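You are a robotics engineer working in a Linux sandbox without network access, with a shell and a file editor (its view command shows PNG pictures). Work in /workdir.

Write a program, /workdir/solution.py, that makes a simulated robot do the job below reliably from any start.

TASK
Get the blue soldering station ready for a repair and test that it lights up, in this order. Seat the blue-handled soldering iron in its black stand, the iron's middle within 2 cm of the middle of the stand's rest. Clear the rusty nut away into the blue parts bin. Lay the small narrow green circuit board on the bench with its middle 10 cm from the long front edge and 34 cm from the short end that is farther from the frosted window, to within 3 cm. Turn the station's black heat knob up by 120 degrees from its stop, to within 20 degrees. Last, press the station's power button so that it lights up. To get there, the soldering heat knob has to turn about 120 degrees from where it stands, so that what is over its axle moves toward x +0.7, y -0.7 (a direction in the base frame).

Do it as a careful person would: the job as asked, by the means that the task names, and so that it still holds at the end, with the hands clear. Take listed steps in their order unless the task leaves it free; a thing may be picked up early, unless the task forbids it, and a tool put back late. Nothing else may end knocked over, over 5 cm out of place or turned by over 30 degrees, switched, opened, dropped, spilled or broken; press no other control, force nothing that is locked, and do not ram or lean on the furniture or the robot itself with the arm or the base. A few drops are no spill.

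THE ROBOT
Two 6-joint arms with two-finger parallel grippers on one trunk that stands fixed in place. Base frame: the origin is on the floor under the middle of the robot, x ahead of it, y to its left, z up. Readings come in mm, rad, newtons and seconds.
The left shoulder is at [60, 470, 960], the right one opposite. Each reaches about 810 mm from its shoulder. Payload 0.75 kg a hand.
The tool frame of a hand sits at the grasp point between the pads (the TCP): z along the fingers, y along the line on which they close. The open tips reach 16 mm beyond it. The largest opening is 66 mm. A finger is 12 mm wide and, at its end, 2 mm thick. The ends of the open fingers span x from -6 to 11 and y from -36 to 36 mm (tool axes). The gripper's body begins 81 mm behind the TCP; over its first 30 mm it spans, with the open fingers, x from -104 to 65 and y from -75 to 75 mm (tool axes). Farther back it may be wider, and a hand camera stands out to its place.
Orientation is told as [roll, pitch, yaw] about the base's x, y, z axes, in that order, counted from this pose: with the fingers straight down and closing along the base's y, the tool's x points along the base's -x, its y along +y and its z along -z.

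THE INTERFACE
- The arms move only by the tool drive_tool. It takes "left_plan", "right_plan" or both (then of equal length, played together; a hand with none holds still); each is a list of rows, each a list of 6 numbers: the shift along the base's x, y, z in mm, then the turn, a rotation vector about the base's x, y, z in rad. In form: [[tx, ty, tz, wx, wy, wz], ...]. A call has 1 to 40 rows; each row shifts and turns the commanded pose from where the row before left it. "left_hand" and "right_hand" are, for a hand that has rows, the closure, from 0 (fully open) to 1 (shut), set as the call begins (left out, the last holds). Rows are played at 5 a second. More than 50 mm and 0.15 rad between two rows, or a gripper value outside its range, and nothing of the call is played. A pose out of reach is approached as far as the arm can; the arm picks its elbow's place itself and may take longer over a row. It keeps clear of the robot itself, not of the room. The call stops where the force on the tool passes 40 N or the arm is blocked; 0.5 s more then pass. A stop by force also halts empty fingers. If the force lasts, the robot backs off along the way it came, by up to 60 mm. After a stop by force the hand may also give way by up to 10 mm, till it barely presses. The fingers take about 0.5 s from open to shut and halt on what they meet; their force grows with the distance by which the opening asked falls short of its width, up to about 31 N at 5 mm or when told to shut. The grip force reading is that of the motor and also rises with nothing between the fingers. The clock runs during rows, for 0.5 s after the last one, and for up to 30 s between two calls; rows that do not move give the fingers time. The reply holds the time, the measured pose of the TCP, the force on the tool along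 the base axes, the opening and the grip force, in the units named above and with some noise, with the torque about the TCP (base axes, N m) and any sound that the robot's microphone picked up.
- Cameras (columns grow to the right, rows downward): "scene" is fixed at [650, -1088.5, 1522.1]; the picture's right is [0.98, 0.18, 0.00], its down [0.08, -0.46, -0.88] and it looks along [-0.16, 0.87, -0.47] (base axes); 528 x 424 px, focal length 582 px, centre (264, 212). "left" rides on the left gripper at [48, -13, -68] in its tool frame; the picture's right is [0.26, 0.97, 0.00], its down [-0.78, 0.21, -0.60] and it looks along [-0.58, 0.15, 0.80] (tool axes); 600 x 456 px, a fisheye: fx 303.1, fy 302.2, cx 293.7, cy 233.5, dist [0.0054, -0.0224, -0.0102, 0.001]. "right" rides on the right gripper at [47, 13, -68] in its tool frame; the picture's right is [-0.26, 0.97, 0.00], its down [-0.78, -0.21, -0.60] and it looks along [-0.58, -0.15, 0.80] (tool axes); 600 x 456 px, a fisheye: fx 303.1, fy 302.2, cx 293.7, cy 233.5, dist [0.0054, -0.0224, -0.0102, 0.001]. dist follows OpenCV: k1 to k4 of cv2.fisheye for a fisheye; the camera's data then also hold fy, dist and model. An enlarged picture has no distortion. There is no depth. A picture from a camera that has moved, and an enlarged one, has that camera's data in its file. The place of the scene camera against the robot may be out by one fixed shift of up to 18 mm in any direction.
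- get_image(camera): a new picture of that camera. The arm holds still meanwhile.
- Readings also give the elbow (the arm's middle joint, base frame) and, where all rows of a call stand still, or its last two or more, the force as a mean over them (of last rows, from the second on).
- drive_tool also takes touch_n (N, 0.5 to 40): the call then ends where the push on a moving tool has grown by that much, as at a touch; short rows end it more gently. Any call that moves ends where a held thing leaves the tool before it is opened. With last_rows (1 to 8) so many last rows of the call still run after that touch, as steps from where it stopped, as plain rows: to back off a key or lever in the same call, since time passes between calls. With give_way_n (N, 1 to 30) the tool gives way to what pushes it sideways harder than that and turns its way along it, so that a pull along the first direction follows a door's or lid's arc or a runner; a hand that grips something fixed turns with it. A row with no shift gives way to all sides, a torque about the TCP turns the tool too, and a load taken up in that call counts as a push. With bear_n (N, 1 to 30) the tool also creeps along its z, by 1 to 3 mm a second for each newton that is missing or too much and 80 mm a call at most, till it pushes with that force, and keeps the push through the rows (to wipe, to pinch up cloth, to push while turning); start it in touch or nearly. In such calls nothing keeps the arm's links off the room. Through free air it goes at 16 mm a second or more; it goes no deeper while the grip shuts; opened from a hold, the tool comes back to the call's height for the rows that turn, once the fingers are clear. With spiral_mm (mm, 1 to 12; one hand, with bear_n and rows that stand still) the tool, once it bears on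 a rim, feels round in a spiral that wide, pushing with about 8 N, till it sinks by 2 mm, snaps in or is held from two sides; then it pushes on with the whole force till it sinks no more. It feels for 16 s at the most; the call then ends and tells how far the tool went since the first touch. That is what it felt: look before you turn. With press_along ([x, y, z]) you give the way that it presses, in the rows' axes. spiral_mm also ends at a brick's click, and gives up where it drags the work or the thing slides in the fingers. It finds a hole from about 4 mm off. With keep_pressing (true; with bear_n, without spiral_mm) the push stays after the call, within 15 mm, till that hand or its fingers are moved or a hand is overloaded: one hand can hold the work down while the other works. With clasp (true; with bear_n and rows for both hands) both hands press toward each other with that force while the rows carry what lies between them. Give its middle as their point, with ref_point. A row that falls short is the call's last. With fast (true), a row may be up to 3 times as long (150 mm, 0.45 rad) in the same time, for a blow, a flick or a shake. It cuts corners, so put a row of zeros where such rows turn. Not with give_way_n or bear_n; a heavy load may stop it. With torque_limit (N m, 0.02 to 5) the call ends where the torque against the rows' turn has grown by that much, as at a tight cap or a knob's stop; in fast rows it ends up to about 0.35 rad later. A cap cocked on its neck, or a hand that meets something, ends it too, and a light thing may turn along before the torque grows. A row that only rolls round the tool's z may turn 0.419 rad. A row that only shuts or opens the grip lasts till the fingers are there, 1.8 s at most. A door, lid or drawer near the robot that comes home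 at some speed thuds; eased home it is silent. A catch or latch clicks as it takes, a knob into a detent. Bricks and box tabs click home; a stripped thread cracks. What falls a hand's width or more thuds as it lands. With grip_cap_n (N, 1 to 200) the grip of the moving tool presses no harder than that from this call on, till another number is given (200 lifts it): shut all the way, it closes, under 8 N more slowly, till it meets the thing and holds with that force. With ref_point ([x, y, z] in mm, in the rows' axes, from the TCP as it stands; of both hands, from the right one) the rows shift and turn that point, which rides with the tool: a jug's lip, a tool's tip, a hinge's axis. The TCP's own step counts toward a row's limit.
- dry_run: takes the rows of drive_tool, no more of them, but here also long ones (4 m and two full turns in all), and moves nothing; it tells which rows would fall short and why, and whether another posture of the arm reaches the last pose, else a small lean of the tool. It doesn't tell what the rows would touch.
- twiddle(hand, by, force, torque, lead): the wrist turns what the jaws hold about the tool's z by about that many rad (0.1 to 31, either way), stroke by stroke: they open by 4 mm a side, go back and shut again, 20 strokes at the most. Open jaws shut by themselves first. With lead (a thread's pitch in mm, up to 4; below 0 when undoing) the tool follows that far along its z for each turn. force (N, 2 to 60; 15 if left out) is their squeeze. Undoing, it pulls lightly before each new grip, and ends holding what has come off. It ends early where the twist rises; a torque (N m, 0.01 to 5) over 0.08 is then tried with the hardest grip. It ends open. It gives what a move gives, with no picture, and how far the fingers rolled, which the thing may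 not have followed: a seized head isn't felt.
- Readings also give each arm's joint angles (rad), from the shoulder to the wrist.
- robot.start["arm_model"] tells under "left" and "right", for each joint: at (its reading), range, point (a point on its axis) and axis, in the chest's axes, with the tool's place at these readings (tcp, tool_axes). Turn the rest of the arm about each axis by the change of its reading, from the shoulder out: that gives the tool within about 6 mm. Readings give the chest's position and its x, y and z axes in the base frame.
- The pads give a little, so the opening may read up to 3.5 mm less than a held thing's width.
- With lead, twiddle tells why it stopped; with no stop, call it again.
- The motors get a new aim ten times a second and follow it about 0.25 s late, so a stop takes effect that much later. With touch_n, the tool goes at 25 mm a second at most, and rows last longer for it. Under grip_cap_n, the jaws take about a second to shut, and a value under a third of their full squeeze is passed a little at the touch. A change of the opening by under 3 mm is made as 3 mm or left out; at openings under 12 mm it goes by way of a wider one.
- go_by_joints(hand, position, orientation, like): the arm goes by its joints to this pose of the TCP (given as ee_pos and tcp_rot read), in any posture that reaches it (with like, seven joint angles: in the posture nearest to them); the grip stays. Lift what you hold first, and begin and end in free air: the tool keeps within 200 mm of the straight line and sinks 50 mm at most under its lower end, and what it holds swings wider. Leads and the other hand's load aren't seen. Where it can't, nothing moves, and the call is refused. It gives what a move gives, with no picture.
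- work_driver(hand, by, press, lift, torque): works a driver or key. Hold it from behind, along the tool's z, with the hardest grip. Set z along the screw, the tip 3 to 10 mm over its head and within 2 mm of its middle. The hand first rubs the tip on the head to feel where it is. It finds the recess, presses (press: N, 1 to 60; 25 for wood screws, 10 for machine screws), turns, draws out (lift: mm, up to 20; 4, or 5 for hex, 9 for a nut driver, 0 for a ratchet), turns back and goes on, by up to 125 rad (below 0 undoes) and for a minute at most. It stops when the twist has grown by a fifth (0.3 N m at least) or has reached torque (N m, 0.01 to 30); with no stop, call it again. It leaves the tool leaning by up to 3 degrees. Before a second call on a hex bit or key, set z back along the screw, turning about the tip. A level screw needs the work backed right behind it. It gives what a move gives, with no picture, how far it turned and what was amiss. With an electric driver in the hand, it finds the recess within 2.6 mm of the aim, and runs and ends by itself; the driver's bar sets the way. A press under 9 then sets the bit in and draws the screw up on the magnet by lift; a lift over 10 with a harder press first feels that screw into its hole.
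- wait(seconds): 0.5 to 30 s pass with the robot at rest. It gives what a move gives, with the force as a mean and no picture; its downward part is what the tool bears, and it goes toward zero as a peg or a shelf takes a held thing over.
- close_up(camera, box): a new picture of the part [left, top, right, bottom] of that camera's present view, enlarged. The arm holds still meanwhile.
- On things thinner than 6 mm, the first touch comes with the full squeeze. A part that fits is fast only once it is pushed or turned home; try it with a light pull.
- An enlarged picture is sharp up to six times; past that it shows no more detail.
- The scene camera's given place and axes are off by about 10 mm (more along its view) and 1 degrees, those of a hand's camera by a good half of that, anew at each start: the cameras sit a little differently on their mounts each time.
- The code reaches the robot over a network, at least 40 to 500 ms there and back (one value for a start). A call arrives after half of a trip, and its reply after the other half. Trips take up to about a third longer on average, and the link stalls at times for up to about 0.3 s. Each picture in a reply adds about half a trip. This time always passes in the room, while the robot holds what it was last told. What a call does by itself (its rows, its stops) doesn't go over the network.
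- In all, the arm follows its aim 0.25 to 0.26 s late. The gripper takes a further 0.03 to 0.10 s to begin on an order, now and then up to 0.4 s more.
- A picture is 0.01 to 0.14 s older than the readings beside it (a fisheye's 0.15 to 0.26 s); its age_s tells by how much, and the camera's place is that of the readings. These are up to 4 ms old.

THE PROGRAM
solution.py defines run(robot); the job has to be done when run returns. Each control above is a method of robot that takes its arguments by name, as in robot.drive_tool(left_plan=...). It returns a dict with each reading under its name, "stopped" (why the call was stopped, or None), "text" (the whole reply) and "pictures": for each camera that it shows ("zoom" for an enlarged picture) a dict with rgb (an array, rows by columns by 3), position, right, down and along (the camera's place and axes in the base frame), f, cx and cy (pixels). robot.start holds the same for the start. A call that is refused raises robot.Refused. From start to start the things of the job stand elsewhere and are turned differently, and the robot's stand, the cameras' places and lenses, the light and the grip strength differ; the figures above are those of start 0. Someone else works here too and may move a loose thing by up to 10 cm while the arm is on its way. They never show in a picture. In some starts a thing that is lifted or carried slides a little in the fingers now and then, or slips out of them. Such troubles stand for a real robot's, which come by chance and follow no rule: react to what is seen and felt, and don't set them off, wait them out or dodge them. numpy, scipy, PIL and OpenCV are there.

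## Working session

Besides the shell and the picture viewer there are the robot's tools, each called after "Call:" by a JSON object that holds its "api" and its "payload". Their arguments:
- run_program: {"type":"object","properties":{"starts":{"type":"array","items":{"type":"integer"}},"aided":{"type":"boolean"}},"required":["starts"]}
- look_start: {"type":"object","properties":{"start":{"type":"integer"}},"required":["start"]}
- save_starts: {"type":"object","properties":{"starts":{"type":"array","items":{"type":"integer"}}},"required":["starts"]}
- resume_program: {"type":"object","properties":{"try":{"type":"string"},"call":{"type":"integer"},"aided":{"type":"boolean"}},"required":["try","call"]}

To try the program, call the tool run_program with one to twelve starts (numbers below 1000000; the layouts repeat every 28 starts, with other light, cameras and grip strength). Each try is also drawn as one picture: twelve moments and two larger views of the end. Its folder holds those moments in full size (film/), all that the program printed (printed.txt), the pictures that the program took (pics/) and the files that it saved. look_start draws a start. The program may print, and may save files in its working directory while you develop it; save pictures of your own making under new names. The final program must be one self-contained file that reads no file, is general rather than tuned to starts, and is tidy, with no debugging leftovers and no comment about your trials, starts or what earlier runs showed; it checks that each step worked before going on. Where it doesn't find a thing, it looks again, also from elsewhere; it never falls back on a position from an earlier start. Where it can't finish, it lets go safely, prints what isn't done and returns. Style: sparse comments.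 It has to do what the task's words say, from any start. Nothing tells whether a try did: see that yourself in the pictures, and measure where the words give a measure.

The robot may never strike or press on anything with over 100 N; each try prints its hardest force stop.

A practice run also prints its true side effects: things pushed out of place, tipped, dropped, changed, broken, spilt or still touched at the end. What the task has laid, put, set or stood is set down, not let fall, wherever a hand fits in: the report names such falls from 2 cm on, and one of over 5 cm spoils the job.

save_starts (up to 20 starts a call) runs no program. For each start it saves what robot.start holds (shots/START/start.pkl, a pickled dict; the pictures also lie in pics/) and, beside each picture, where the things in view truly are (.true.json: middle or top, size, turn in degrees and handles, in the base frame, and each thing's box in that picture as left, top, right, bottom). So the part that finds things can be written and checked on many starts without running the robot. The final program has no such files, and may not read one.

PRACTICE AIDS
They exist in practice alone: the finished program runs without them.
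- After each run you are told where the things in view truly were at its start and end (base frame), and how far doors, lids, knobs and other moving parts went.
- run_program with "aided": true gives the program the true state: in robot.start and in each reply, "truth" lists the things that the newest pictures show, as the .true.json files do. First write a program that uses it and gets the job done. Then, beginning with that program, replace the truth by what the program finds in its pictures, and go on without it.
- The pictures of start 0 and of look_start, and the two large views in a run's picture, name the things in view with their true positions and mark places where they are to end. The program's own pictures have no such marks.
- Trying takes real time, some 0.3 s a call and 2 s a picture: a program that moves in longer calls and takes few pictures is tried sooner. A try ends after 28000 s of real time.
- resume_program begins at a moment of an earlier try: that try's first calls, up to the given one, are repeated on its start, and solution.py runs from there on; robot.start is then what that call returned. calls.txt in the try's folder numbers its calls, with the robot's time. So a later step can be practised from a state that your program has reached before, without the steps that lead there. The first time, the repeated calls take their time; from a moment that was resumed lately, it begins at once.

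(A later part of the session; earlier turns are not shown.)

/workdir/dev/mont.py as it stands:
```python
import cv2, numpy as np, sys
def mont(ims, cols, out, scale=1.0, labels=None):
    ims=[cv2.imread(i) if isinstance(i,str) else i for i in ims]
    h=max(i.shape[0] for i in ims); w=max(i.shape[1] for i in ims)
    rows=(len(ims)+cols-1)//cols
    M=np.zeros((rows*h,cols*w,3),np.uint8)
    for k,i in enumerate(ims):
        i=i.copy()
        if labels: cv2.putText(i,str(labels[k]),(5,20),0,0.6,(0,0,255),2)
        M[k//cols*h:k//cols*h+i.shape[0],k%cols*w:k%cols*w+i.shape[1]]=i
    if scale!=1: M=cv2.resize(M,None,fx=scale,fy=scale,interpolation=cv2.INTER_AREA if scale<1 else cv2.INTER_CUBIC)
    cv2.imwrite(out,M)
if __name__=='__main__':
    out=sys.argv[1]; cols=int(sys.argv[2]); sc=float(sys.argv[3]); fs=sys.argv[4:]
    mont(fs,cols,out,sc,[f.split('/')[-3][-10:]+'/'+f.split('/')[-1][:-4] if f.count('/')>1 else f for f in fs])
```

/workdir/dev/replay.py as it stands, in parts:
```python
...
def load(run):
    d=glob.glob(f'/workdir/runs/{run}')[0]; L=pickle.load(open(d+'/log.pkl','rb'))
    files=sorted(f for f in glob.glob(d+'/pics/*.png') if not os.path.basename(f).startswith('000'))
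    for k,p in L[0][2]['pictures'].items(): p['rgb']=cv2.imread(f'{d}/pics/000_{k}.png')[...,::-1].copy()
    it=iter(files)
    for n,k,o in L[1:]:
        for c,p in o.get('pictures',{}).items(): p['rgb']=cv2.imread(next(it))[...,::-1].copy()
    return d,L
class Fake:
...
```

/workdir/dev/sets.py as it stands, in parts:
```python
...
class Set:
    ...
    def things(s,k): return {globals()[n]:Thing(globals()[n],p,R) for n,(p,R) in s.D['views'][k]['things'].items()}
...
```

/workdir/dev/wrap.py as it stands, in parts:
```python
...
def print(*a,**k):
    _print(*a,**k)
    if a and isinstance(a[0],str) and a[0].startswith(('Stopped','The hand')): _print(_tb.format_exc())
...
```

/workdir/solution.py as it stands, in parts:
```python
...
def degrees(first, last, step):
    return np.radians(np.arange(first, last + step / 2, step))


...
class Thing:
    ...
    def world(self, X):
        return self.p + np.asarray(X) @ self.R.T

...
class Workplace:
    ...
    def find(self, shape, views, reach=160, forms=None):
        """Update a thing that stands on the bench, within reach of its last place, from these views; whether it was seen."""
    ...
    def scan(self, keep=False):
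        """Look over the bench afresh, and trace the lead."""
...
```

```bash
cd /workdir && cat src/d_arm.py; cat dev/knobmove.py; python3 dev/knobmove.py '050_start1166'
```

```text
# ---------------------------------------------------------------- arms

LOWER, UPPER_LIMIT = np.array([-2.5, -1.5, 0.33, -2.6, 0.25, -2.9]), np.array([2.5, 1.19, 2.7, 2.6, 2.16, 2.9])
OPEN = 66.0


def eased(n):
    t = np.arange(1, n + 1) / n
    return 0.4 * t + 0.6 * t * t * (3 - 2 * t)


def span(first, second):
    """Distance and angle between two poses."""
    return np.linalg.norm(first[0] - second[0]), np.linalg.norm(rotvec(first[1] @ second[1].T))


class Arm:
    """Moves to true poses: it allows for the joints' offsets, found by the camera, and for their friction."""

    def __init__(self, robot, side):
        self.robot, self.side = robot, side
        self.camera = Camera(robot.start["pictures"][side], read_pose(side, robot.start))
        self.clicks = 0
        self.note(robot.start)
        self.aim, self.adrift, self.closure = self.read, True, 0.0
        self.offset, self.doubt, self.checked_at = np.zeros(6), offset_doubt(side, self.read, 0.06, 8), self.read
        self.load = None

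    def note(self, reply):
        self.read = ik(self.side, *read_pose(self.side, reply))
        self.gap, self.squeeze = reply[self.side + "_finger_gap"], reply[self.side + "_finger_force"]
        self.clicks += str(reply.get("heard")).count("click")

    @property
    def q(self):
        return self.read + self.offset

    @property
    def pose(self):
        return fk(self.side, self.q)

    def solve(self, p, R):
        q = ik(self.side, np.asarray(p, float), R)
        return q if q is not None and (q - self.offset > LOWER).all() and (q - self.offset < UPPER_LIMIT).all() else None

    def slack(self, q):
        """By how much each joint stays above its command when it last moved up, and when it last moved down."""
        lever = sum(np.hypot(*(p - SHOULDER[self.side])[:2]) for p in chain(self.side, q)[:3]) / 300
        return np.array([[-2.6, 3.5 * lever - 9.4, 2, -2, -2, -3], [2.6, 8.6 * lever + 10.6, 14, 2, 4, 3]]) / 1000

    def drive(self, aims, **options):
        """Command these joint angles in turn. Returns why the arm stopped short, or None."""
        poses = [fk(self.side, self.aim)]
        for start, end in zip([self.aim, *aims], aims):
            shift, angle = span(fk(self.side, start), fk(self.side, end))
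            poses += [fk(self.side, q) for q in np.linspace(start, end, 2 + int(max(shift / 45, angle / 0.13)))[1:]]
        poses += [poses[-1]] * 2
        rows = [[*map(float, b[0] - a[0]), *map(float, rotvec(b[1] @ a[1].T))] for a, b in zip(poses, poses[1:])]
        for k in range(0, len(rows), 40):
            reply = self.robot.drive_tool(**{self.side + "_plan": rows[k:k + 40], self.side + "_hand": self.closure}, **options)
            self.note(reply)
            if reply["stopped"] or "out of reach" in reply["text"]:
                self.aim, self.adrift = self.read - 0.7 * self.slack(self.read).mean(0), True
                return reply["stopped"] or "out of reach"
        self.aim = aims[-1]
        return None

    def follow(self, path, within=np.inf, tries=4, **options):
        """Go through these true joint angles, and correct till the TCP is within that many mm of the last."""
        path, stops, bias = np.array(path), 0, np.zeros(6)
        while tries:
            q, lag, aims = self.read, self.read - self.aim, []
            for target in path - self.offset:
                limits = self.slack(target) + bias
                lag, q = np.clip(lag - 8 * (target - q), *limits), target
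                aims.append(target - lag)
            stopped = self.drive(aims, **options)
            if stopped:
                # In a stretched arm friction alone can read as too much force, so such a stop earns a few more tries.
                stops += 1
                if stops > 4 or self.read[2] > 0.76 or "passed its limit" not in stopped:
                    return stopped
                path, within = path[np.linalg.norm(path - self.q, axis=1).argmin():], min(within, 4)
                continue
            pinned, error = np.isclose(lag, limits).any(0), span(self.pose, fk(self.side, path[-1]))[0]
            if self.adrift:
                # After a stop the command is not known; the way the arm comes to rest tells it.
                self.aim, self.adrift = self.aim + pinned * (self.read - q), error > 3 or not pinned[1]
            else:
                bias = bias + 0.7 * pinned * (self.read - q)
            if error < within:
                break
            path, tries = path[-1:], tries - 1
        return None

    def glide(self, start, end, step=25):
        shift, angle = span(fk(self.side, start), fk(self.side, end))
        n = 1 + int(1.3 * max(shift / step, angle / 0.1, np.abs(end - start).max() / 0.13))
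        return list(start + eased(n)[:, None] * (end - start))

    def line(self, start, end, step=8):
        """Joint angles along the straight way between two poses, or None if some are out of reach."""
        shift, angle = span(start, end)
        swing = rotvec(end[1] @ start[1].T)
        path = [self.solve(start[0] + t * (end[0] - start[0]), Rotation.from_rotvec(t * swing).as_matrix() @ start[1])
                for t in eased(1 + int(max(shift / step, angle / 0.06)))]
        return None if any(q is None for q in path) else path

    def jump(self, p, R):
        angles = Rotation.from_matrix(R @ DOWN).as_euler("xyz")
        self.robot.go_by_joints(hand=self.side, position=[*map(float, p)], orientation=[*map(float, angles)])
        self.note(self.robot.wait(seconds=0.5))
        self.aim, self.adrift = ik(self.side, np.asarray(p, float), R), False

    def set_gap(self, gap):
        self.closure = float(np.clip(1 - gap / OPEN, 0, 1))
        self.drive([self.aim] * 3)

    def snap(self):
        return self.robot.get_image(camera=self.side)["pictures"][self.side]["rgb"], self.read, self.gap

    def calibrate(self, shots):
        images = [shot[0] for shot in shots]
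        self.camera.learn_tint(images)
        return self.camera.calibrate(images, np.mean([shot[2] for shot in shots]))

    def view(self, shot):
        return View(self.side, self.camera, *shot, self.offset)


def padded(low, high, radius):
    """Balls that fill a box: centres and radii."""
    axes = []
    for a, b in zip(low, high):
        inset = min(radius, (b - a) / 2)
        axes.append(np.linspace(a + inset, b - inset, 1 + int(np.ceil((b - a - 2 * inset) / (1.3 * radius + 2)))))
    return np.array([(*centre, radius) for centre in itertools.product(*axes)])


@functools.lru_cache(maxsize=None)
def hand_balls(side, gap):
    y = 13 if side == "right" else -13
    balls = [padded((-23, -75, -96), (31, 75, -70), 11), [(54, y, -78, 13), (38, y, -85, 12)],
             padded((-112, -24, -135), (-64, 24, -93), 14), padded((-64, -24, -135), (22, 24, -98), 17),
             [(0, 0, z, 32) for z in (-150, -175, -200)]]
    for z in (15, 12, 8, 3, -3, -10, -18, -27, -37, -48, -60):
        x0, x1, y0, y1 = (np.interp(-z, -FINGER[:, 0], column) for column in FINGER.T[1:])
        slab = padded((x0, y0 + gap / 2, z), (x1, y1 + gap / 2, z), min((y1 - y0) / 2, 7))
        balls += [slab, slab * [1, -1, 1, 1]]
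    return np.concatenate(balls)
import sys,glob,pickle,re,numpy as np
for d in sorted(glob.glob('/workdir/runs/'+sys.argv[1])):
    L=pickle.load(open(d+'/log.pkl','rb')); out=d.split('/')[-1]
    marks=[(int(m[1]),m[2]) for l in open(d+'/trace.txt') if (m:=re.match(r'(\d+) ##### (make_room|seat_iron|bin_nut|lay_board|turn_knob|switch_on)',l))]
    for name in ('soldering heat knob','salvage bin','iron stand'):
        last=None;first=None
        for i,(n,k,o) in enumerate(L):
            for t in o.get('truth') or []:
                if t['name']==name:
                    p=np.array(t.get('centre') or t.get('top'))
                    if last is not None and np.linalg.norm(p-last)>4: out+=f" {name[-5:]}@{i}({[m for j,m in marks if j<=i][-1][:4]}){(p-last)[:2].astype(int).tolist()}"
                    last=p
    print(out)
050_start1166  knob@97(seat)[3, -46]  knob@228(turn)[59, 0]  knob@229(turn)[7, 0] stand@96(seat)[-7, 6] stand@147(seat)[3, 4]
```

```bash
cd /workdir && awk '$1>=70 && $1<=112' runs/050_start1166/trace.txt | cut -c1-220 | head -150; cat dev/pics.py; ls runs/050_start1166/film runs/050_start1166/pics | head -80
```

```text
70   move right 11 calls 1 at [465. -12. 993.] err [ 0.6  1.2 -0.3] F [-20. -24. -10.] gap 17.8 
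71 TRUTH ldering iron [461.0, -14.0, 980.0] -133.0 [963.0, 997.0] iron stand [459.0, -15.0, 931.0] -42.0  rusty nut [434.0, 105.0, 906.0] -65.0 [900.0, 912.0] ircuit board [613.0, -283.0, 903.0] 15.0 [900.0, 907.0]
71 locate right True jump [ 0.3 -0.6  0.3] [ 0.1 -0.   0. ]
71 load iron was [ 7.5  0.  10.9] now [ 7.5  0.  10.9] turn [0. 0. 0.] q 0.00 KEPT
72   move right 4 calls 1 at [464. -12. 968.] err [ 0.1  1.1 -1.3] F [23. 27.  5.] gap 17.8 
74   move right 6 calls 2 at [464. -11. 953.] err [-0.   1.8  5.7] F [-8. -8.  2.] gap 17.8 
75   move right 7 calls 1 at [458. -18. 952.] err [1.2 2.8 5.1] F [18. 23.  4.] gap 17.8 
76   gap 36 -> 35.6 0.0
77   move right 6 calls 1 at [448. -28. 994.] err [-1.   2.7 -0.9] F [ 2.  2. -8.] gap 35.6 
77 ##### scan
78   gap 66.0 -> 65.7 0.0
79   move right 18 calls 1 at [ 423. -168. 1102.] err [ 1.2 -0.6  2.1] F [ 0.  0. -6.] gap 65.7 
80 TRUTH ldering iron [463.0, -19.0, 948.0] -122.0 [903.0, 993.0] iron stand [459.0, -15.0, 931.0] -42.0  rusty nut [434.0, 105.0, 906.0] -65.0 [900.0, 912.0] ircuit board [613.0, -283.0, 903.0] 15.0 [900.0, 907.0]
80 locate right True jump [ 1.1  0.5 -0.7] [-0.1 -0.1 -0.1]
81   move right 12 calls 1 at [ 296.  -54. 1099.] err [2.1 0.4 0.5] F [13. 23. 12.] gap 65.7 
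82 TRUTH ldering iron [463.0, -19.0, 948.0] -122.0 [903.0, 993.0] iron stand [459.0, -15.0, 931.0] -42.0  rusty nut [434.0, 105.0, 906.0] -65.0 [900.0, 912.0] ircuit board [613.0, -283.0, 903.0] 15.0 [900.0, 907.0]
82 locate right True jump [-0.  -0.3  0.4] [0. 0. 0.]
83   move right 9 calls 1 at [ 386.  -63. 1099.] err [1.  0.2 4.5] F [11. 14.  7.] gap 65.7 
84 TRUTH ldering iron [463.0, -19.0, 948.0] -122.0 [903.0, 993.0] iron stand [459.0, -15.0, 931.0] -42.0  rusty nut [434.0, 105.0, 906.0] -65.0 [900.0, 912.0] ircuit board [613.0, -283.0, 903.0] 15.0 [900.0, 907.0]
84 locate right True jump [-1.   0.3 -0.2] [-0.   0.1 -0. ]
85   move right 10 calls 1 at [ 462. -143. 1145.] err [0.4 1.2 0.5] F [19. 17. 13.] gap 65.7 
86 TRUTH ldering iron [463.0, -19.0, 948.0] -122.0 [903.0, 993.0] iron stand [459.0, -15.0, 931.0] -42.0  rusty nut [434.0, 105.0, 906.0] -65.0 [900.0, 912.0] ircuit board [613.0, -283.0, 903.0] 15.0 [900.0, 907.0]
86 locate right True jump [-0.4  0.3  0.2] [-0.1  0.1 -0.1]
87   move right 22 calls 1 at [ 488.  -83. 1096.] err [1.2 2.1 3. ] F [-3. -5.  1.] gap 65.7 
88 TRUTH ldering iron [463.0, -19.0, 948.0] -122.0 [903.0, 993.0] iron stand [459.0, -15.0, 931.0] -42.0  rusty nut [434.0, 105.0, 906.0] -65.0 [900.0, 912.0] ircuit board [613.0, -283.0, 903.0] 15.0 [900.0, 907.0]
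88 locate right True jump [ 0.7 -1.3 -0.3] [ 0.1 -0.2  0.1]
89   move right 11 calls 1 at [ 374.   13. 1094.] err [ 3.3 -0.7 -0.2] F [15. 23. 10.] gap 65.7 
90 TRUTH ldering iron [463.0, -19.0, 948.0] -122.0 [903.0, 993.0] iron stand [459.0, -15.0, 931.0] -42.0  rusty nut [434.0, 105.0, 906.0] -65.0 [900.0, 912.0] ircuit board [613.0, -283.0, 903.0] 15.0 [900.0, 907.0]
90 locate right True jump [-0.1 -0.5  0.3] [ 0.  -0.1 -0. ]
90 find bin True [ 98.4 382.3  62. ] yaw 90 q 0.96 seen 1.00 moved [-0.5  1.5  0. ]
90 find stand True [112.6 118.7  31. ] yaw 92 q 0.64 seen 0.53 moved [-0.5 -0.6  0. ]
90 find iron True [118.4 116.   45.9] yaw -76 q 0.81 seen 1.00 moved [5.9 7.8 6.4]
90 find nut True [ 11.1 181.9   6. ] yaw -51 q 0.69 seen 1.00 moved [ 0.4 -0.4  0. ]
90 find circuit board True [410.9  34.    3.5] yaw 60 q 0.83 seen 1.00 moved [-0.1 -1.1  0. ]
90 iron_offset [-2.8 -5.7 14.9] strayed 3 ('q 0.81', 'dir', array([-9.4, -2. ,  2.7]))
90 iron_way cost 22.2 gap 50 z [-0.9  3.4 -9.4] x [ 2.2 -9.1 -3.5]
91   gap 50 -> 49.8 0.1
92   move right 16 calls 1 at [464. -23. 993.] err [0.4 0.3 0.8] F [-14. -14.  -4.] gap 49.8 
93 TRUTH ldering iron [463.0, -19.0, 948.0] -122.0 [903.0, 993.0] iron stand [459.0, -15.0, 931.0] -42.0  rusty nut [434.0, 105.0, 906.0] -65.0 [900.0, 912.0] ircuit board [613.0, -283.0, 903.0] 15.0 [900.0, 907.0]
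93 locate right True jump [-0.2  0.6  0.4] [0.1 0.2 0.2]
93 find iron True [118.1 116.9  45.6] yaw -75 q 0.82 seen 1.00 moved [-0.4  0.9 -0.3]
94   move right 4 calls 1 at [466. -14. 967.] err [-2.2  0.3 -0.2] F [-6. -8.  1.] gap 49.8 
95   move right 4 calls 1 at [472.  -7. 951.] err [1.1 1.2 1.1] F [-19. -19.  -4.] gap 49.8 
96   gap 0 -> 14.9 33.1
96 ##### free_lead
97   move right 15 calls 1 at [ 467. -155. 1108.] err [ 0.3  1.5 -6.2] F [18. 14.  3.] gap 14.9 
97 seat_way cost 14.9 gap 36 z [-0.2  6.7 -7.4] x [ 0.2 -7.4 -6.7]
98   move right 13 calls 1 at [466.  -6. 991.] err [-1.5  1.8 -0.4] F [2. 0. 6.] gap 14.5 
99 TRUTH ldering iron [456.0, -15.0, 993.0] -134.0 [957.0, 1030.0] iron stand [452.0, -9.0, 931.0] -43.0  rusty nut [434.0, 105.0, 906.0] -65.0 [900.0, 912.0] ircuit board [613.0, -283.0, 903.0] 15.0 [900.0, 907.0]
99 locate right True jump [0.5 0.2 0. ] [ 0.  -0.1  0. ]
99 load iron was [14.3 -0.1  0.5] now [14.3 -0.1  0.5] turn [0. 0. 0.] q 0.00 KEPT
99 ##### hunt stand
100   move right 13 calls 1 at [ 486. -127. 1071.] err [ 1.   0.8 -4.3] F [-16. -12. -10.] gap 14.2 
101 TRUTH ldering iron [478.0, -137.0, 1079.0] -125.0 [1036.0, 1123.0] iron stand [452.0, -9.0, 931.0] -43.0  rusty nut [434.0, 105.0, 906.0] -65.0 [900.0, 912.0] ircuit board [613.0, -283.0, 903.0] 15.0 [900.0, 907.0]
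101 locate right True jump [-0.   0.3 -0.4] [-0.   0.  -0.2]
101 load iron was [14.3 -0.1  0.5] now [ 8.4 -0.1 -1.9] turn [-0.   9.7  0. ] q 0.50 
101 find stand False [112.6 118.7  31. ] yaw 92 q 0.64 seen 0.53 moved [0. 0. 0.]
102   move right 13 calls 1 at [ 351.   -7. 1068.] err [ 5.5 -1.5 -6.2] F [19. 25.  8.] gap 14.2 
103 TRUTH ldering iron [340.0, -15.0, 1077.0] -143.0 [1039.0, 1115.0] iron stand [452.0, -9.0, 931.0] -43.0  rusty nut [434.0, 105.0, 906.0] -65.0 [900.0, 912.0] ircuit board [613.0, -283.0, 903.0] 15.0 [900.0, 907.0]
103 locate right True jump [ 0.6 -0.7  0.4] [ 0.  -0.1  0. ]
103 load iron was [ 8.4 -0.1 -1.9] now [ 8.4 -0.1 -1.9] turn [0. 0. 0.] q 0.50 KEPT
103 find stand False [112.6 118.7  31. ] yaw 92 q 0.64 seen 0.53 moved [0. 0. 0.]
104   move right 9 calls 1 at [ 384.  -84. 1076.] err [ 0.4  0.8 -1.4] F [12. 16.  3.] gap 14.2 
105 TRUTH ldering iron [376.0, -92.0, 1086.0] -123.0 [1034.0, 1137.0] iron stand [452.0, -9.0, 931.0] -43.0  rusty nut [434.0, 105.0, 906.0] -65.0 [900.0, 912.0] ircuit board [613.0, -283.0, 903.0] 15.0 [900.0, 907.0]
105 locate right True jump [-0.1  0.6 -0.2] [-0.   0.1 -0.1]
105 load iron was [ 8.4 -0.1 -1.9] now [ 8.4 -0.1 -1.9] turn [0. 0. 0.] q 0.50 KEPT
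105 find stand False [112.6 118.7  31. ] yaw 92 q 0.64 seen 0.53 moved [0. 0. 0.]
106   move right 10 calls 1 at [ 437.  -24. 1072.] err [0.2 1.2 0.2] F [-17. -19. -11.] gap 14.2 
107 TRUTH ldering iron [425.0, -32.0, 1080.0] -144.0 [1053.0, 1107.0] iron stand [452.0, -9.0, 931.0] -43.0  rusty nut [434.0, 105.0, 906.0] -65.0 [900.0, 912.0] ircuit board [613.0, -283.0, 903.0] 15.0 [900.0, 907.0]
107 locate right True jump [-0.5 -0.1  0.1] [-0.1 -0.1  0. ]
107 load iron was [ 8.4 -0.1 -1.9] now [ 8.4 -0.1 -1.9] turn [0. 0. 0.] q 0.50 KEPT
107 find stand True [102.9 117.3  31. ] yaw 92 q 0.97 seen 0.59 moved [-9.7 -1.3  0. ]
107 seat_way cost 34.7 gap 36 z [-0.2  5.9 -8.1] x [ 0.3 -8.1 -5.9]
108   move right 10 calls 1 at [457.  -5. 981.] err [-1.2 -1.3 -3.5] F [15. 19.  0.] gap 14.2 
109 TRUTH ldering iron [446.0, -15.0, 985.0] -133.0 [959.0, 1012.0] iron stand [452.0, -9.0, 931.0] -43.0  rusty nut [434.0, 105.0, 906.0] -65.0 [900.0, 912.0] ircuit board [613.0, -283.0, 903.0] 15.0 [900.0, 907.0]
109 locate right True jump [ 0.4 -0.1  0.2] [ 0.1 -0.   0.1]
109 load iron was [ 8.4 -0.1 -1.9] now [12.9 -0.1 -4. ] turn [ 0.  14.3 -0. ] q 0.46 
109 seat_way cost 53.8 gap 36 z [-0.2  6.7 -7.4] x [ 0.3 -7.4 -6.7]
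110   move right 5 calls 1 at [461.  -1. 983.] err [-0.3  0.2 -3.5] F [16. 17. -0.] gap 14.2 
111 TRUTH ldering iron [449.0, -10.0, 986.0] -133.0 [949.0, 1023.0] iron stand [452.0, -9.0, 931.0] -43.0  rusty nut [434.0, 105.0, 906.0] -65.0 [900.0, 912.0] ircuit board [613.0, -283.0, 903.0] 15.0 [900.0, 907.0]
111 locate right True jump [ 0.1  0.2 -0.1] [ 0.1 -0.  -0. ]
111 load iron was [12.9 -0.1 -4. ] now [12.9 -0.1 -4. ] turn [0. 0. 0.] q 0.46 KEPT
112   move right 3 calls 1 at [461.   0. 961.] err [ 0.2  0.8 -0.5] F [1. 2. 6.] gap 14.2 
import sys,glob,pickle,os; sys.path.insert(0,'/workdir/dev')
import mont
def pics(run):
    L=pickle.load(open(f'/workdir/runs/{run}/log.pkl','rb')); fs=sorted(f for f in glob.glob(f'/workdir/runs/{run}/pics/*.png') if '/000' not in f)
    return dict(zip([i for i,l in enumerate(L) if i and l[2].get('pictures')],fs)),L
if __name__=='__main__':
    ims=[];lab=[]
    for a in sys.argv[1:]:
        if '_' in a: P,_=pics(a); r=a.split('start')[1]
        else: k=int(a); k=sorted(P)[k] if k<0 else k; ims.append(P[k]); lab.append(f'{r}:{k}')
    mont.mont(ims,min(len(ims),3) if len(ims)<7 else 4,'/workdir/dev/a.png',float(os.environ.get('SC',0.85 if len(ims)<7 else 0.7)),lab)
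runs/050_start1166/film:
00_0s.png
01_31s.png
02_56s.png
03_84s.png
04_115s.png
05_154s.png
06_183s.png
07_233s.png
08_296s.png
09_370s.png
10_441s.png
11_538s.png

runs/050_start1166/pics:
000_left.json
000_left.png
000_right.json
000_right.png
000_scene.json
000_scene.png
003_right.json
003_right.png
006_right.json
006_right.png
008_right.json
008_right.png
011_right.json
011_right.png
013_right.json
013_right.png
018_left.json
018_left.png
021_left.json
021_left.png
023_left.json
023_left.png
028_right.json
028_right.png
031_right.json
031_right.png
033_right.json
033_right.png
036_right.json
036_right.png
039_right.json
039_right.png
041_right.json
041_right.png
045_right.json
045_right.png
054_right.json
054_right.png
063_right.json
063_right.png
065_right.json
065_right.png
068_right.json
068_right.png
070_right.json
070_right.png
073_right.json
073_right.png
075_right.json
075_right.png
080_right.json
080_right.png
086_right.json
086_right.png
088_right.json
088_right.png
090_right.json
090_right.png
101_right.json
101_right.png
104_right.json
104_right.png
106_right.json
106_right.png
108_right.json
```

```bash
cd /workdir && SC=0.9 python3 dev/pics.py 050_start1166 86 88 90 93 99 101
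```

```text
(no output)
```

View /workdir/dev/a.png

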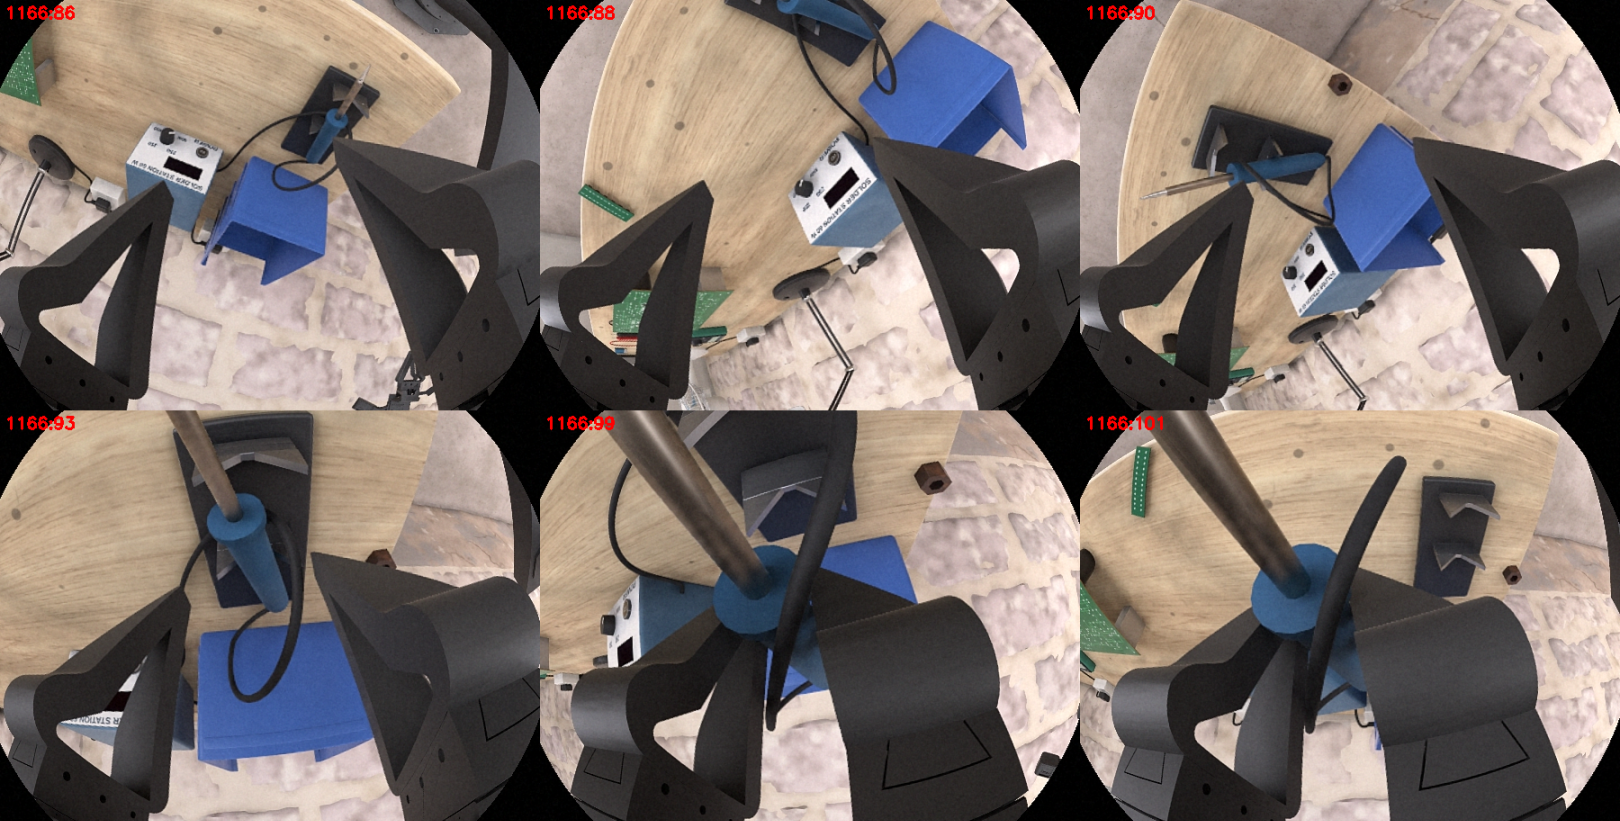

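```bash
cd /workdir && for d in runs/0{29,31,32,35,36,44,47,50}_start*; do if grep -q "free_lead" $d/trace.txt 2>/dev/null; then echo "$d: $(grep -E 'free_lead|iron_offset' $d/trace.txt | sed -E 's/ strayed.*//; s/iron_offset //; s/##### //' | head -12 | tr '\n' '|' | tr -s ' ')"; fi; done; ls runs | wc -l; cat dev/sets.py; ls dev/sets | wc -l; cat dev/truth.py
```

```text
runs/031_start1020: 66 [ 5.6 2.7 17.1]|72 free_lead|98 [-7. 0.6 12.9]|133 [-6.5 1.2 12.9]|162 [-6.5 1.7 13.3]|219 [-6.5 0.7 13.3]|250 [-6.4 1.4 13.8]|
runs/032_start1104: 66 [10.5 2. 16.1]|72 free_lead|98 [ 6.4 0.1 16.7]|130 [10.4 -1.8 15.5]|136 free_lead|163 [-11.8 -1.9 4.6]|202 [-12.2 -2. 4.6]|233 [-12.7 -1.9 5. ]|297 [-12.8 -0.7 5.9]|330 [-13.7 -3.3 5.8]|
runs/035_start1115: 59 [-191.4 35.9 -20. ]|90 [ 3.4 5.4 15.7]|98 free_lead|123 [-10.4 0.6 8. ]|158 [-9.9 0.6 7.5]|184 [-10.9 0.1 7.9]|219 [-10.4 0.6 7. ]|246 [-9.9 0.6 7.5]|
runs/036_start1131: 56 [ 7. 158.5 -20. ]|81 [ 8. 158.5 -20. ]|103 [ 9.3 159.2 -20. ]|138 [ 7.7 6.8 11.9]|146 free_lead|172 [8.6 3.3 5.3]|210 [8.2 3.2 5.9]|236 [8.2 3.5 5.4]|281 [8. 4.1 4.1]|311 [8.2 3.7 5.4]|
runs/044_start1143: 61 [-191.6 34.9 -20. ]|92 [ 2.7 5.3 17.3]|98 free_lead|124 [-10.9 -0.3 8.3]|159 [-9.9 -0.2 7.9]|185 [-10.4 0.5 7.9]|223 [-8.4 1.5 10.8]|253 [-11. 0.5 7.5]|
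runs/044_start1150: 56 [ 195.4 -197. -20. ]|86 [ 194.4 -196.5 -20. ]|116 [ 193.2 -197.9 -20. ]|140 [ 144.3 -150.1 -20. ]|174 [-1.1 -4. 16.3]|180 free_lead|206 [-11.8 -0.9 4.7]|250 [-11.2 -0. 3.7]|279 [-12.3 0.1 4.5]|333 [-11.8 0. 5. ]|366 [-11.8 -0.5 5. ]|
runs/044_start1151: 62 [-199.9 -60.5 -20. ]|93 [-1.7 -4.3 16.3]|99 free_lead|124 [-11.1 -2.1 12.2]|153 [ 6.6 1.2 14.5]|190 [ 7.1 1.6 14.4]|216 [ 5.9 1.2 13.7]|248 [ 6.6 1. 14.5]|275 [ 6.6 1.2 14.5]|
runs/050_start1166: 59 [ -35.3 -278.2 -20. ]|90 [-2.8 -5.7 14.9]|96 free_lead|130 [-15.4 -3.1 7.8]|161 [ 7.7 -0.1 11.5]|198 [ 9. -0.8 10.5]|226 [ 8.1 -0.9 11.3]|
338
import sys,glob,pickle,os,copy; sys.path.insert(0,'/workdir/dev')
import numpy as np,cv2,mont
exec(''.join(open(f).read() for f in sorted(glob.glob('/workdir/src/*.py'))))
exec('def overlay'+open('/workdir/dev/prep.py').read().split('def overlay')[1])
np.set_printoptions(precision=1,suppress=True,linewidth=200)
class Set:
    def __init__(s,run):
        s.run=run; s.D=pickle.load(open(f'/workdir/dev/sets/{run}.pkl','rb')); s.corner,s.axes=s.D['corner'],s.D['axes']; s.cams={}
        for side,d in s.D['cams'].items():
            c=Camera.__new__(Camera); vars(c).update(d); s.cams[side]=c
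        s.keys=sorted(s.D['views'])
    def view(s,k):
        d=s.D['views'][k]; return View(d['side'],s.cams[d['side']],d['image'],d['q'],d['gap'],d['offset'])
    def things(s,k): return {globals()[n]:Thing(globals()[n],p,R) for n,(p,R) in s.D['views'][k]['things'].items()}
    def truth(s,k,name):
        return next((t for t in s.D['views'][k]['truth'] or [] if t['name']==name),None)
def sets(*pats):
    for p in pats or ['*']:
        for f in sorted(glob.glob(f'/workdir/dev/sets/{p}.pkl')): yield Set(os.path.basename(f)[:-4])
71
import json, numpy as np
U=np.array([1,-1,0])/2**.5; V=np.array([1,1,0])/2**.5
def things(i):
    T={}
    for j in (i%28+28,i%28):
        for c in ['scene','right','left']:
            try:
                for t in json.load(open(f'/workdir/shots/{j}/pics/000_{c}.true.json'))['things']: T[t['name']]=t
            except FileNotFoundError: pass
    return T
def corner(T):
    C=np.array(T['soldering heat knob']['centre'])-306*U-272*V; C[2]=900; return C
```

```bash
cd /workdir && cat dev/wrap.py; cat dev/build.sh; cat dev/collect.py; cat dev/replay.py
```

```text
# ===== practice wrapper (not part of the final program)
import pickle as _pk, time as _time, traceback as _tb
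np.set_printoptions(precision=1, suppress=True, linewidth=200)
_WATCH=('soldering iron','iron stand','rusty nut','green circuit board')
class _Proxy:
    def __init__(s, robot): s.r=robot; s.start=robot.start; s.Refused=robot.Refused; s.log=[('start',{},s.strip(robot.start))]
    def strip(s,o):
        o=dict(o); o['pictures']={k:{a:b for a,b in p.items() if a!='rgb'} for k,p in o.get('pictures',{}).items()}; return o
    def __getattr__(s,name):
        def call(**k):
            try: o=getattr(s.r,name)(**k)
            except s.Refused as e:
                s.log.append((name,k,{'refused':str(e)})); print('REFUSED',name,e); raise
            s.log.append((name,k,s.strip(o)))
            if 'truth' in o and name=='get_image': print(len(s.log)-1,'TRUTH',*[f"{t['name'][-12:]} {t.get('centre') or t.get('top')} {t.get('yaw','')} {t.get('foot_top_z','')}" for t in o['truth'] if t['name'] in _WATCH])
            if o.get('stopped'): print(len(s.log)-1,'STOP',o['stopped'][:200],[o.get(h+'_force') for h in ('left','right')])
            return o
        return call
_P=[None]
_print=print
def print(*a,**k):
    _print(*a,**k)
    if a and isinstance(a[0],str) and a[0].startswith(('Stopped','The hand')): _print(_tb.format_exc())
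def _n(): return len(_P[0].log)-1
def _hook(cls,name,after,before=lambda *a,**k:None):
    f=getattr(cls,name)
    def g(*a,**k):
        b=before(*a,**k); r=f(*a,**k); after(r,b,*a,**k); return r
    setattr(cls,name,g)
_hook(Workplace,'locate',lambda r,b,s,arm,view:print(_n(),'locate',arm.side,r,'jump',arm.pose[0]-b[0],np.degrees(rotvec(arm.pose[1]@b[1].T))),lambda s,arm,view:arm.pose)
def _f(r,b,s,shape,*a,**k):
    t=s.things.get(shape)
    print(_n(),'find',NAMES[shape],r,*(((t.p-s.corner)@s.axes,'yaw %.0f q %.2f seen %.2f'%(np.degrees(np.arctan2(t.R[1,0],t.R[0,0]))+45,t.quality,t.seen)+('' if t.shape is shape else ' FALLEN'),'moved',None if b is None else (t.p-b.p)@s.axes) if t else ()))
_hook(Workplace,'find',_f,lambda s,shape,*a,**k:s.things.get(shape))
def _fo(r,b,s,path,*a,**k):
    print(_n(),'  move',s.side,len(path),'calls',_n()-b,'at',s.pose[0].round(),'err',s.pose[0]-fk(s.side,path[-1])[0],'F',np.round(_P[0].log[-1][2].get(s.side+'_force',0)),'gap %.1f'%s.gap,r or '')
_hook(Arm,'follow',_fo,lambda *a,**k:_n())
_hook(Arm,'set_gap',lambda r,b,s,gap,**k:print(_n(),'  gap',gap,'->',s.gap,s.squeeze))
def _st(r,b,s,arm,*poses,**k): pass
def _way(name):
    def a(w,b,s,*x,**k):
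        if w and not _depth: print(_n(),name,'cost %.1f gap %d'%(w.cost,w.gap),'z',w.R[:,2]@s.axes*10,'x',w.R[:,0]@s.axes*10)
    f=getattr(Job,name)
    def g(s,*x,**k):
        _depth.append(1)
        try: w=f(s,*x,**k)
        finally: _depth.pop()
        a(w,None,s); return w
    setattr(Job,name,g)
_depth=[]
for _name in [n for n in vars(Job) if n.endswith('_way')]: _way(_name)
_hook(Job,'iron_offset',lambda r,b,s,*a:print(_n(),'iron_offset',(s.things[IRON].p-s.things[STAND].p)@s.things[STAND].R,'strayed %.0f'%s.strayed(s.things[STAND]),s.things.get(IRON) and ('q %.2f'%s.things[IRON].quality,'dir',s.things[IRON].R[:,0]@s.things[STAND].R*10)))
_hook(Workplace,'check_load',lambda r,b,s,arm,view:print(_n(),'load',NAMES[b.shape.kind],'was',b.p,'now',arm.load.p,'turn',np.degrees(rotvec(arm.load.R@b.R.T)),'q %.2f'%arm.load.quality,'KEPT' if arm.load is b else ''),lambda s,arm,view:arm.load)
_hook(Job,'pointer',lambda r,b,s,*a:print(_n(),'pointer',r and np.degrees(r)))
_hook(Job,'lit',lambda r,b,s,*a:print(_n(),'lit',r))
_run=run
def run(robot):
    p=_P[0]=_Proxy(robot); t=_time.time()
    try: _run(p)
    except Exception: print(_tb.format_exc())
    print('calls',len(p.log),'real',round(_time.time()-t),'cpu',round(_time.process_time()))
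    _pk.dump(p.log,open('log.pkl','wb'))
_hook(Job,'shows_nut',lambda r,b,s,*a:print(_n(),'shows_nut',r))
for _name in ('make_room','seat_iron','bin_nut','lay_board','turn_knob','switch_on','review','slide','hunt','set_down','move_aside','free_lead','stow','scan','uncover_board'):
    _hook(Job if hasattr(Job,_name) else Workplace,_name,lambda *a,**k:None,lambda *a,_name=_name,**k:print(_n(),'#####',_name,*[NAMES[x] for x in a if isinstance(x,Shape)]))
_hook(Job,'snared',lambda r,b,s,arm:print(_n(),'snared',r,'near %.0f gate %.1f'%(s.near_lead(arm.load.held_by(*arm.pose)),s.snare(*arm.pose,arm.gap+10))))
_hook(Job,'stays',lambda r,b,s,*a:print(_n(),'stays',r))
#!/bin/bash
# build.sh [final]: the practice build sends its chatter to trace.txt
cd /workdir
if [ "$1" = final ]; then cat src/*.py > solution.py; else
{ cat src/*.py; sed 's/\bprint(/_say(/g' dev/wrap.py; cat <<'PY'
def _say(*a):
    with open('trace.txt','a') as f: print(*a,file=f)
PY
} > solution.py; fi
python3 -c "exec(open('solution.py').read())"
"""collect.py RUN... : stores light copies of the views of runs, with the believed things and the truth, in dev/sets/RUN.pkl"""
import sys,os,pickle,glob; sys.path.insert(0,'/workdir/dev')
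import numpy as np
from replay import replay
def one(run):
    out=f'/workdir/dev/sets/{run}.pkl'
    if os.path.exists(out): return
    try: N,job,views,snaps,L=replay(run)
    except Exception as e: print(run,'failed',repr(e)); return
    names={v:k for k,v in N.items() if isinstance(v,N['Shape'])}
    D=dict(corner=job.corner,axes=job.axes,cams={a.side:dict(vars(a.camera)) for a in (job.left,job.right)},views={})
    for k,v in views.items():
        th=snaps[max(k,min(i for i in snaps if len(snaps[i][0])>1))][0] if k in snaps else {}
        D['views'][k]=dict(side=v.side,image=v.image,q=v.q,gap=v.gap,offset=v.offset,things={names[s]:(t.p,t.R) for s,t in th.items()},truth=L[k][2].get('truth'))
    pickle.dump(D,open(out,'wb')); print(run,len(views))
if __name__=='__main__':
    os.makedirs('/workdir/dev/sets',exist_ok=True)
    runs=[os.path.basename(d) for a in sys.argv[1:] for d in glob.glob('/workdir/runs/'+a)]
    for r in runs: one(r)
"""Offline replay of a run with the sources given (default: the run's own solution.py). Keeps a snapshot per picture."""
import sys,glob,pickle,re,os,copy,time; sys.path.insert(0,'/workdir/dev')
import numpy as np, cv2, mont
class End(Exception): pass
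def load(run):
    d=glob.glob(f'/workdir/runs/{run}')[0]; L=pickle.load(open(d+'/log.pkl','rb'))
    files=sorted(f for f in glob.glob(d+'/pics/*.png') if not os.path.basename(f).startswith('000'))
    for k,p in L[0][2]['pictures'].items(): p['rgb']=cv2.imread(f'{d}/pics/000_{k}.png')[...,::-1].copy()
    it=iter(files)
    for n,k,o in L[1:]:
        for c,p in o.get('pictures',{}).items(): p['rgb']=cv2.imread(next(it))[...,::-1].copy()
    return d,L
class Fake:
    class Refused(Exception): pass
    def __init__(s,L,stop=None): s.L=L; s.i=0; s.start=L[0][2]; s.stop=min(stop or len(L),len(L)); s.before=lambda i:None
    def __getattr__(s,name):
        def call(**k):
            s.before(s.i); s.i+=1
            if s.i>=s.stop or s.L[s.i][0]!=name: raise End(s.i)
            if 'refused' in s.L[s.i][2]: raise s.Refused(s.L[s.i][2]['refused'])
            return s.L[s.i][2]
        return call
def replay(run,stop=None,src=None):
    d,L=load(run); code=open(d+'/solution.py').read().split('# ===== practice')[0] if src is None else ''.join(open(f).read() for f in sorted(glob.glob('/workdir/src/*.py')))
    full=open(d+'/solution.py').read()
    if '\ndef _run(' in full: code+='\n_Done=KeyError\n_n=_say=lambda *a:0\ndef run('+full.split('\ndef _run(')[1]
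    N={}; exec(code,N); exec('def overlay'+open('/workdir/dev/prep.py').read().split('def overlay')[1],N)
    R=Fake(L,stop); jobs=[]; snaps={}; init=N['Job'].__init__
    def i2(s,r): init(s,r); jobs.append(s)
    N['Job'].__init__=i2
    vinit=N['View'].__init__; views={}
    def v2(s,*a,**k):
        vinit(s,*a,**k)
        for i in range(R.i,0,-1):
            if any(p['rgb'] is s.image for p in L[i][2].get('pictures',{}).values()): views[i]=s; break
    N['View'].__init__=v2
    def before(i):
        j=jobs[0]; th=dict(j.things)
        for a in (j.left,j.right):
            if a.load is not None: p,Rr=a.pose; th[a.load.shape]=N['Thing'](a.load.shape,p+Rr@a.load.p,Rr@a.load.R)
        snaps[i]=(th,None if j.lead is None else np.array(j.lead.data),{a.side:(a.q.copy(),a.gap) for a in (j.left,j.right)})
    R.before=before
    try: N['run'](R)
    except End: pass
    except N['Trouble'] as e: print('Trouble',e)
    before(R.i)
    return N,jobs[0],views,snaps,L
if __name__=='__main__':
    # replay.py RUN [first last] : overlays
    a=[int(x) for x in sys.argv[2:]] or [12,999]
    N,job,views,snaps,L=replay(sys.argv[1],stop=None if a[-1]>900 else max(a)+2)
    keys=[k for k in sorted(views) if (a[0]<=k<=a[1] if len(a)==2 else k in a)][:12]; ims=[]
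    for k in keys:
        th,lead,_=snaps[max(k,min(i for i in snaps if len(snaps[i][0])>1))]; im=N['overlay'](views[k],list(th.values()))
        if lead is not None and os.environ.get('LEAD'):
            for p in views[k].pixel(lead[::3]): cv2.circle(im,tuple(map(int,p)),1,(0,255,255),-1)
        ims.append(im)
    mont.mont(ims,min(3,len(ims)) if len(ims)<10 else 4,'/workdir/dev/a.png',float(os.environ.get('SC',0.85 if len(ims)<7 else 0.7)),keys)
```

```bash
cd /workdir
cat > dev/stat1.py <<'EOF'
"""Refit of the station after every scan, on replayed runs (state unchanged)."""
import sys,glob,os,time; sys.path.insert(0,'/workdir/dev')
import numpy as np
from replay import load,Fake,End
np.set_printoptions(precision=1,suppress=True,linewidth=200)
for run in [os.path.basename(d) for a in sys.argv[1:] for d in sorted(glob.glob('/workdir/runs/'+a))]:
    d,L=load(run); code=open(d+'/solution.py').read().split('# ===== practice')[0]
    N={}; exec(code,N); R=Fake(L); scan=N['Workplace'].scan; S=N['STATION']; out=[]
    def s2(s,*a,**k):
        scan(s,*a,**k); old=s.things[S]; t=time.time()
        ok=s.find(S,s.views); new=s.things[S]; s.things[S]=old
        knob=[t for n,k,o in L[:R.i+1] for t in o.get('truth') or [] if t['name']=='soldering heat knob']
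        true=np.array(knob[-1]['centre'])-knob[0]['centre'] if knob else None
        print(run,R.i,ok,'d',(new.p-old.p),'yaw %.1f'%np.degrees(N['rotvec'](new.R@old.R.T)[2]),'q %.2f seen %.2f'%(new.quality,new.seen),'knob d',new.world(N['KNOB'])-old.world(N['KNOB']),'true',true,'%.1fs'%(time.time()-t),flush=True)
    N['Workplace'].scan=s2
    try: N['run'](R)
    except End: pass
EOF
time python3 dev/stat1.py 050_start1166 050_start1158 2>&1 | tail -30
```

```text
050_start1166 33 True d [ 0.4 -0.4  0. ] yaw -0.4 q 0.73 seen 1.00 knob d [ 0.2 -0.4  0. ] true [0. 0. 0.] 0.2s
050_start1166 59 True d [ 0.1 -0.   0. ] yaw -0.7 q 0.76 seen 1.00 knob d [-0.3 -0.1  0. ] true [0. 0. 0.] 0.1s
050_start1166 90 True d [ 0.4 -0.4  0. ] yaw -0.4 q 0.77 seen 1.00 knob d [ 0.2 -0.4  0. ] true [0. 0. 0.] 0.1s
050_start1166 130 True d [ -5.7 -54.6   0. ] yaw 25.6 q 0.79 seen 1.00 knob d [  6.4 -48.4   0. ] true [  3. -46.   0.] 1.2s
050_start1166 161 True d [ -5.7 -54.2   0. ] yaw 25.4 q 0.79 seen 1.00 knob d [  6.4 -48.1   0. ] true [  3. -46.   0.] 1.4s
050_start1166 198 True d [ -5.2 -54.3   0. ] yaw 25.4 q 0.79 seen 1.00 knob d [  6.9 -48.2   0. ] true [  3. -46.   0.] 1.3s
050_start1166 226 True d [ -5.7 -54.6   0. ] yaw 25.6 q 0.79 seen 1.00 knob d [  6.4 -48.4   0. ] true [  3. -46.   0.] 1.4s
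Stopped: the knob cannot be reached. Not done: heat knob turned up, station switched on.
050_start1158 35 True d [0.7 0.8 0. ] yaw 0.7 q 0.79 seen 1.00 knob d [1.  0.8 0. ] true [0. 0. 0.] 0.2s
050_start1158 58 True d [1.7 1.1 0. ] yaw 0.4 q 0.84 seen 1.00 knob d [1.9 1.1 0. ] true [0. 0. 0.] 0.2s
050_start1158 89 True d [2.1 0.7 0. ] yaw -0.0 q 0.84 seen 1.00 knob d [2.1 0.7 0. ] true [0. 0. 0.] 0.1s
050_start1158 128 True d [1.4 0.8 0. ] yaw 0.7 q 0.83 seen 1.00 knob d [1.7 0.9 0. ] true [0. 0. 0.] 0.2s
050_start1158 155 True d [1.3 0.8 0. ] yaw 1.1 q 0.83 seen 1.00 knob d [1.9 0.9 0. ] true [0. 0. 0.] 0.2s
050_start1158 187 True d [ 0.6  0.8 -0.5] yaw 0.7 q 0.83 seen 1.00 knob d [ 1.   0.9 -0.5] true [ 0. -1.  0.] 0.1s
050_start1158 214 True d [-0.8 -1.3 -0.5] yaw 1.4 q 0.77 seen 1.00 knob d [-0.1 -1.1 -0.5] true [ 0. -1.  0.] 0.1s
real	1m46.767s
user	2m12.602s
sys	0m1.233s
```

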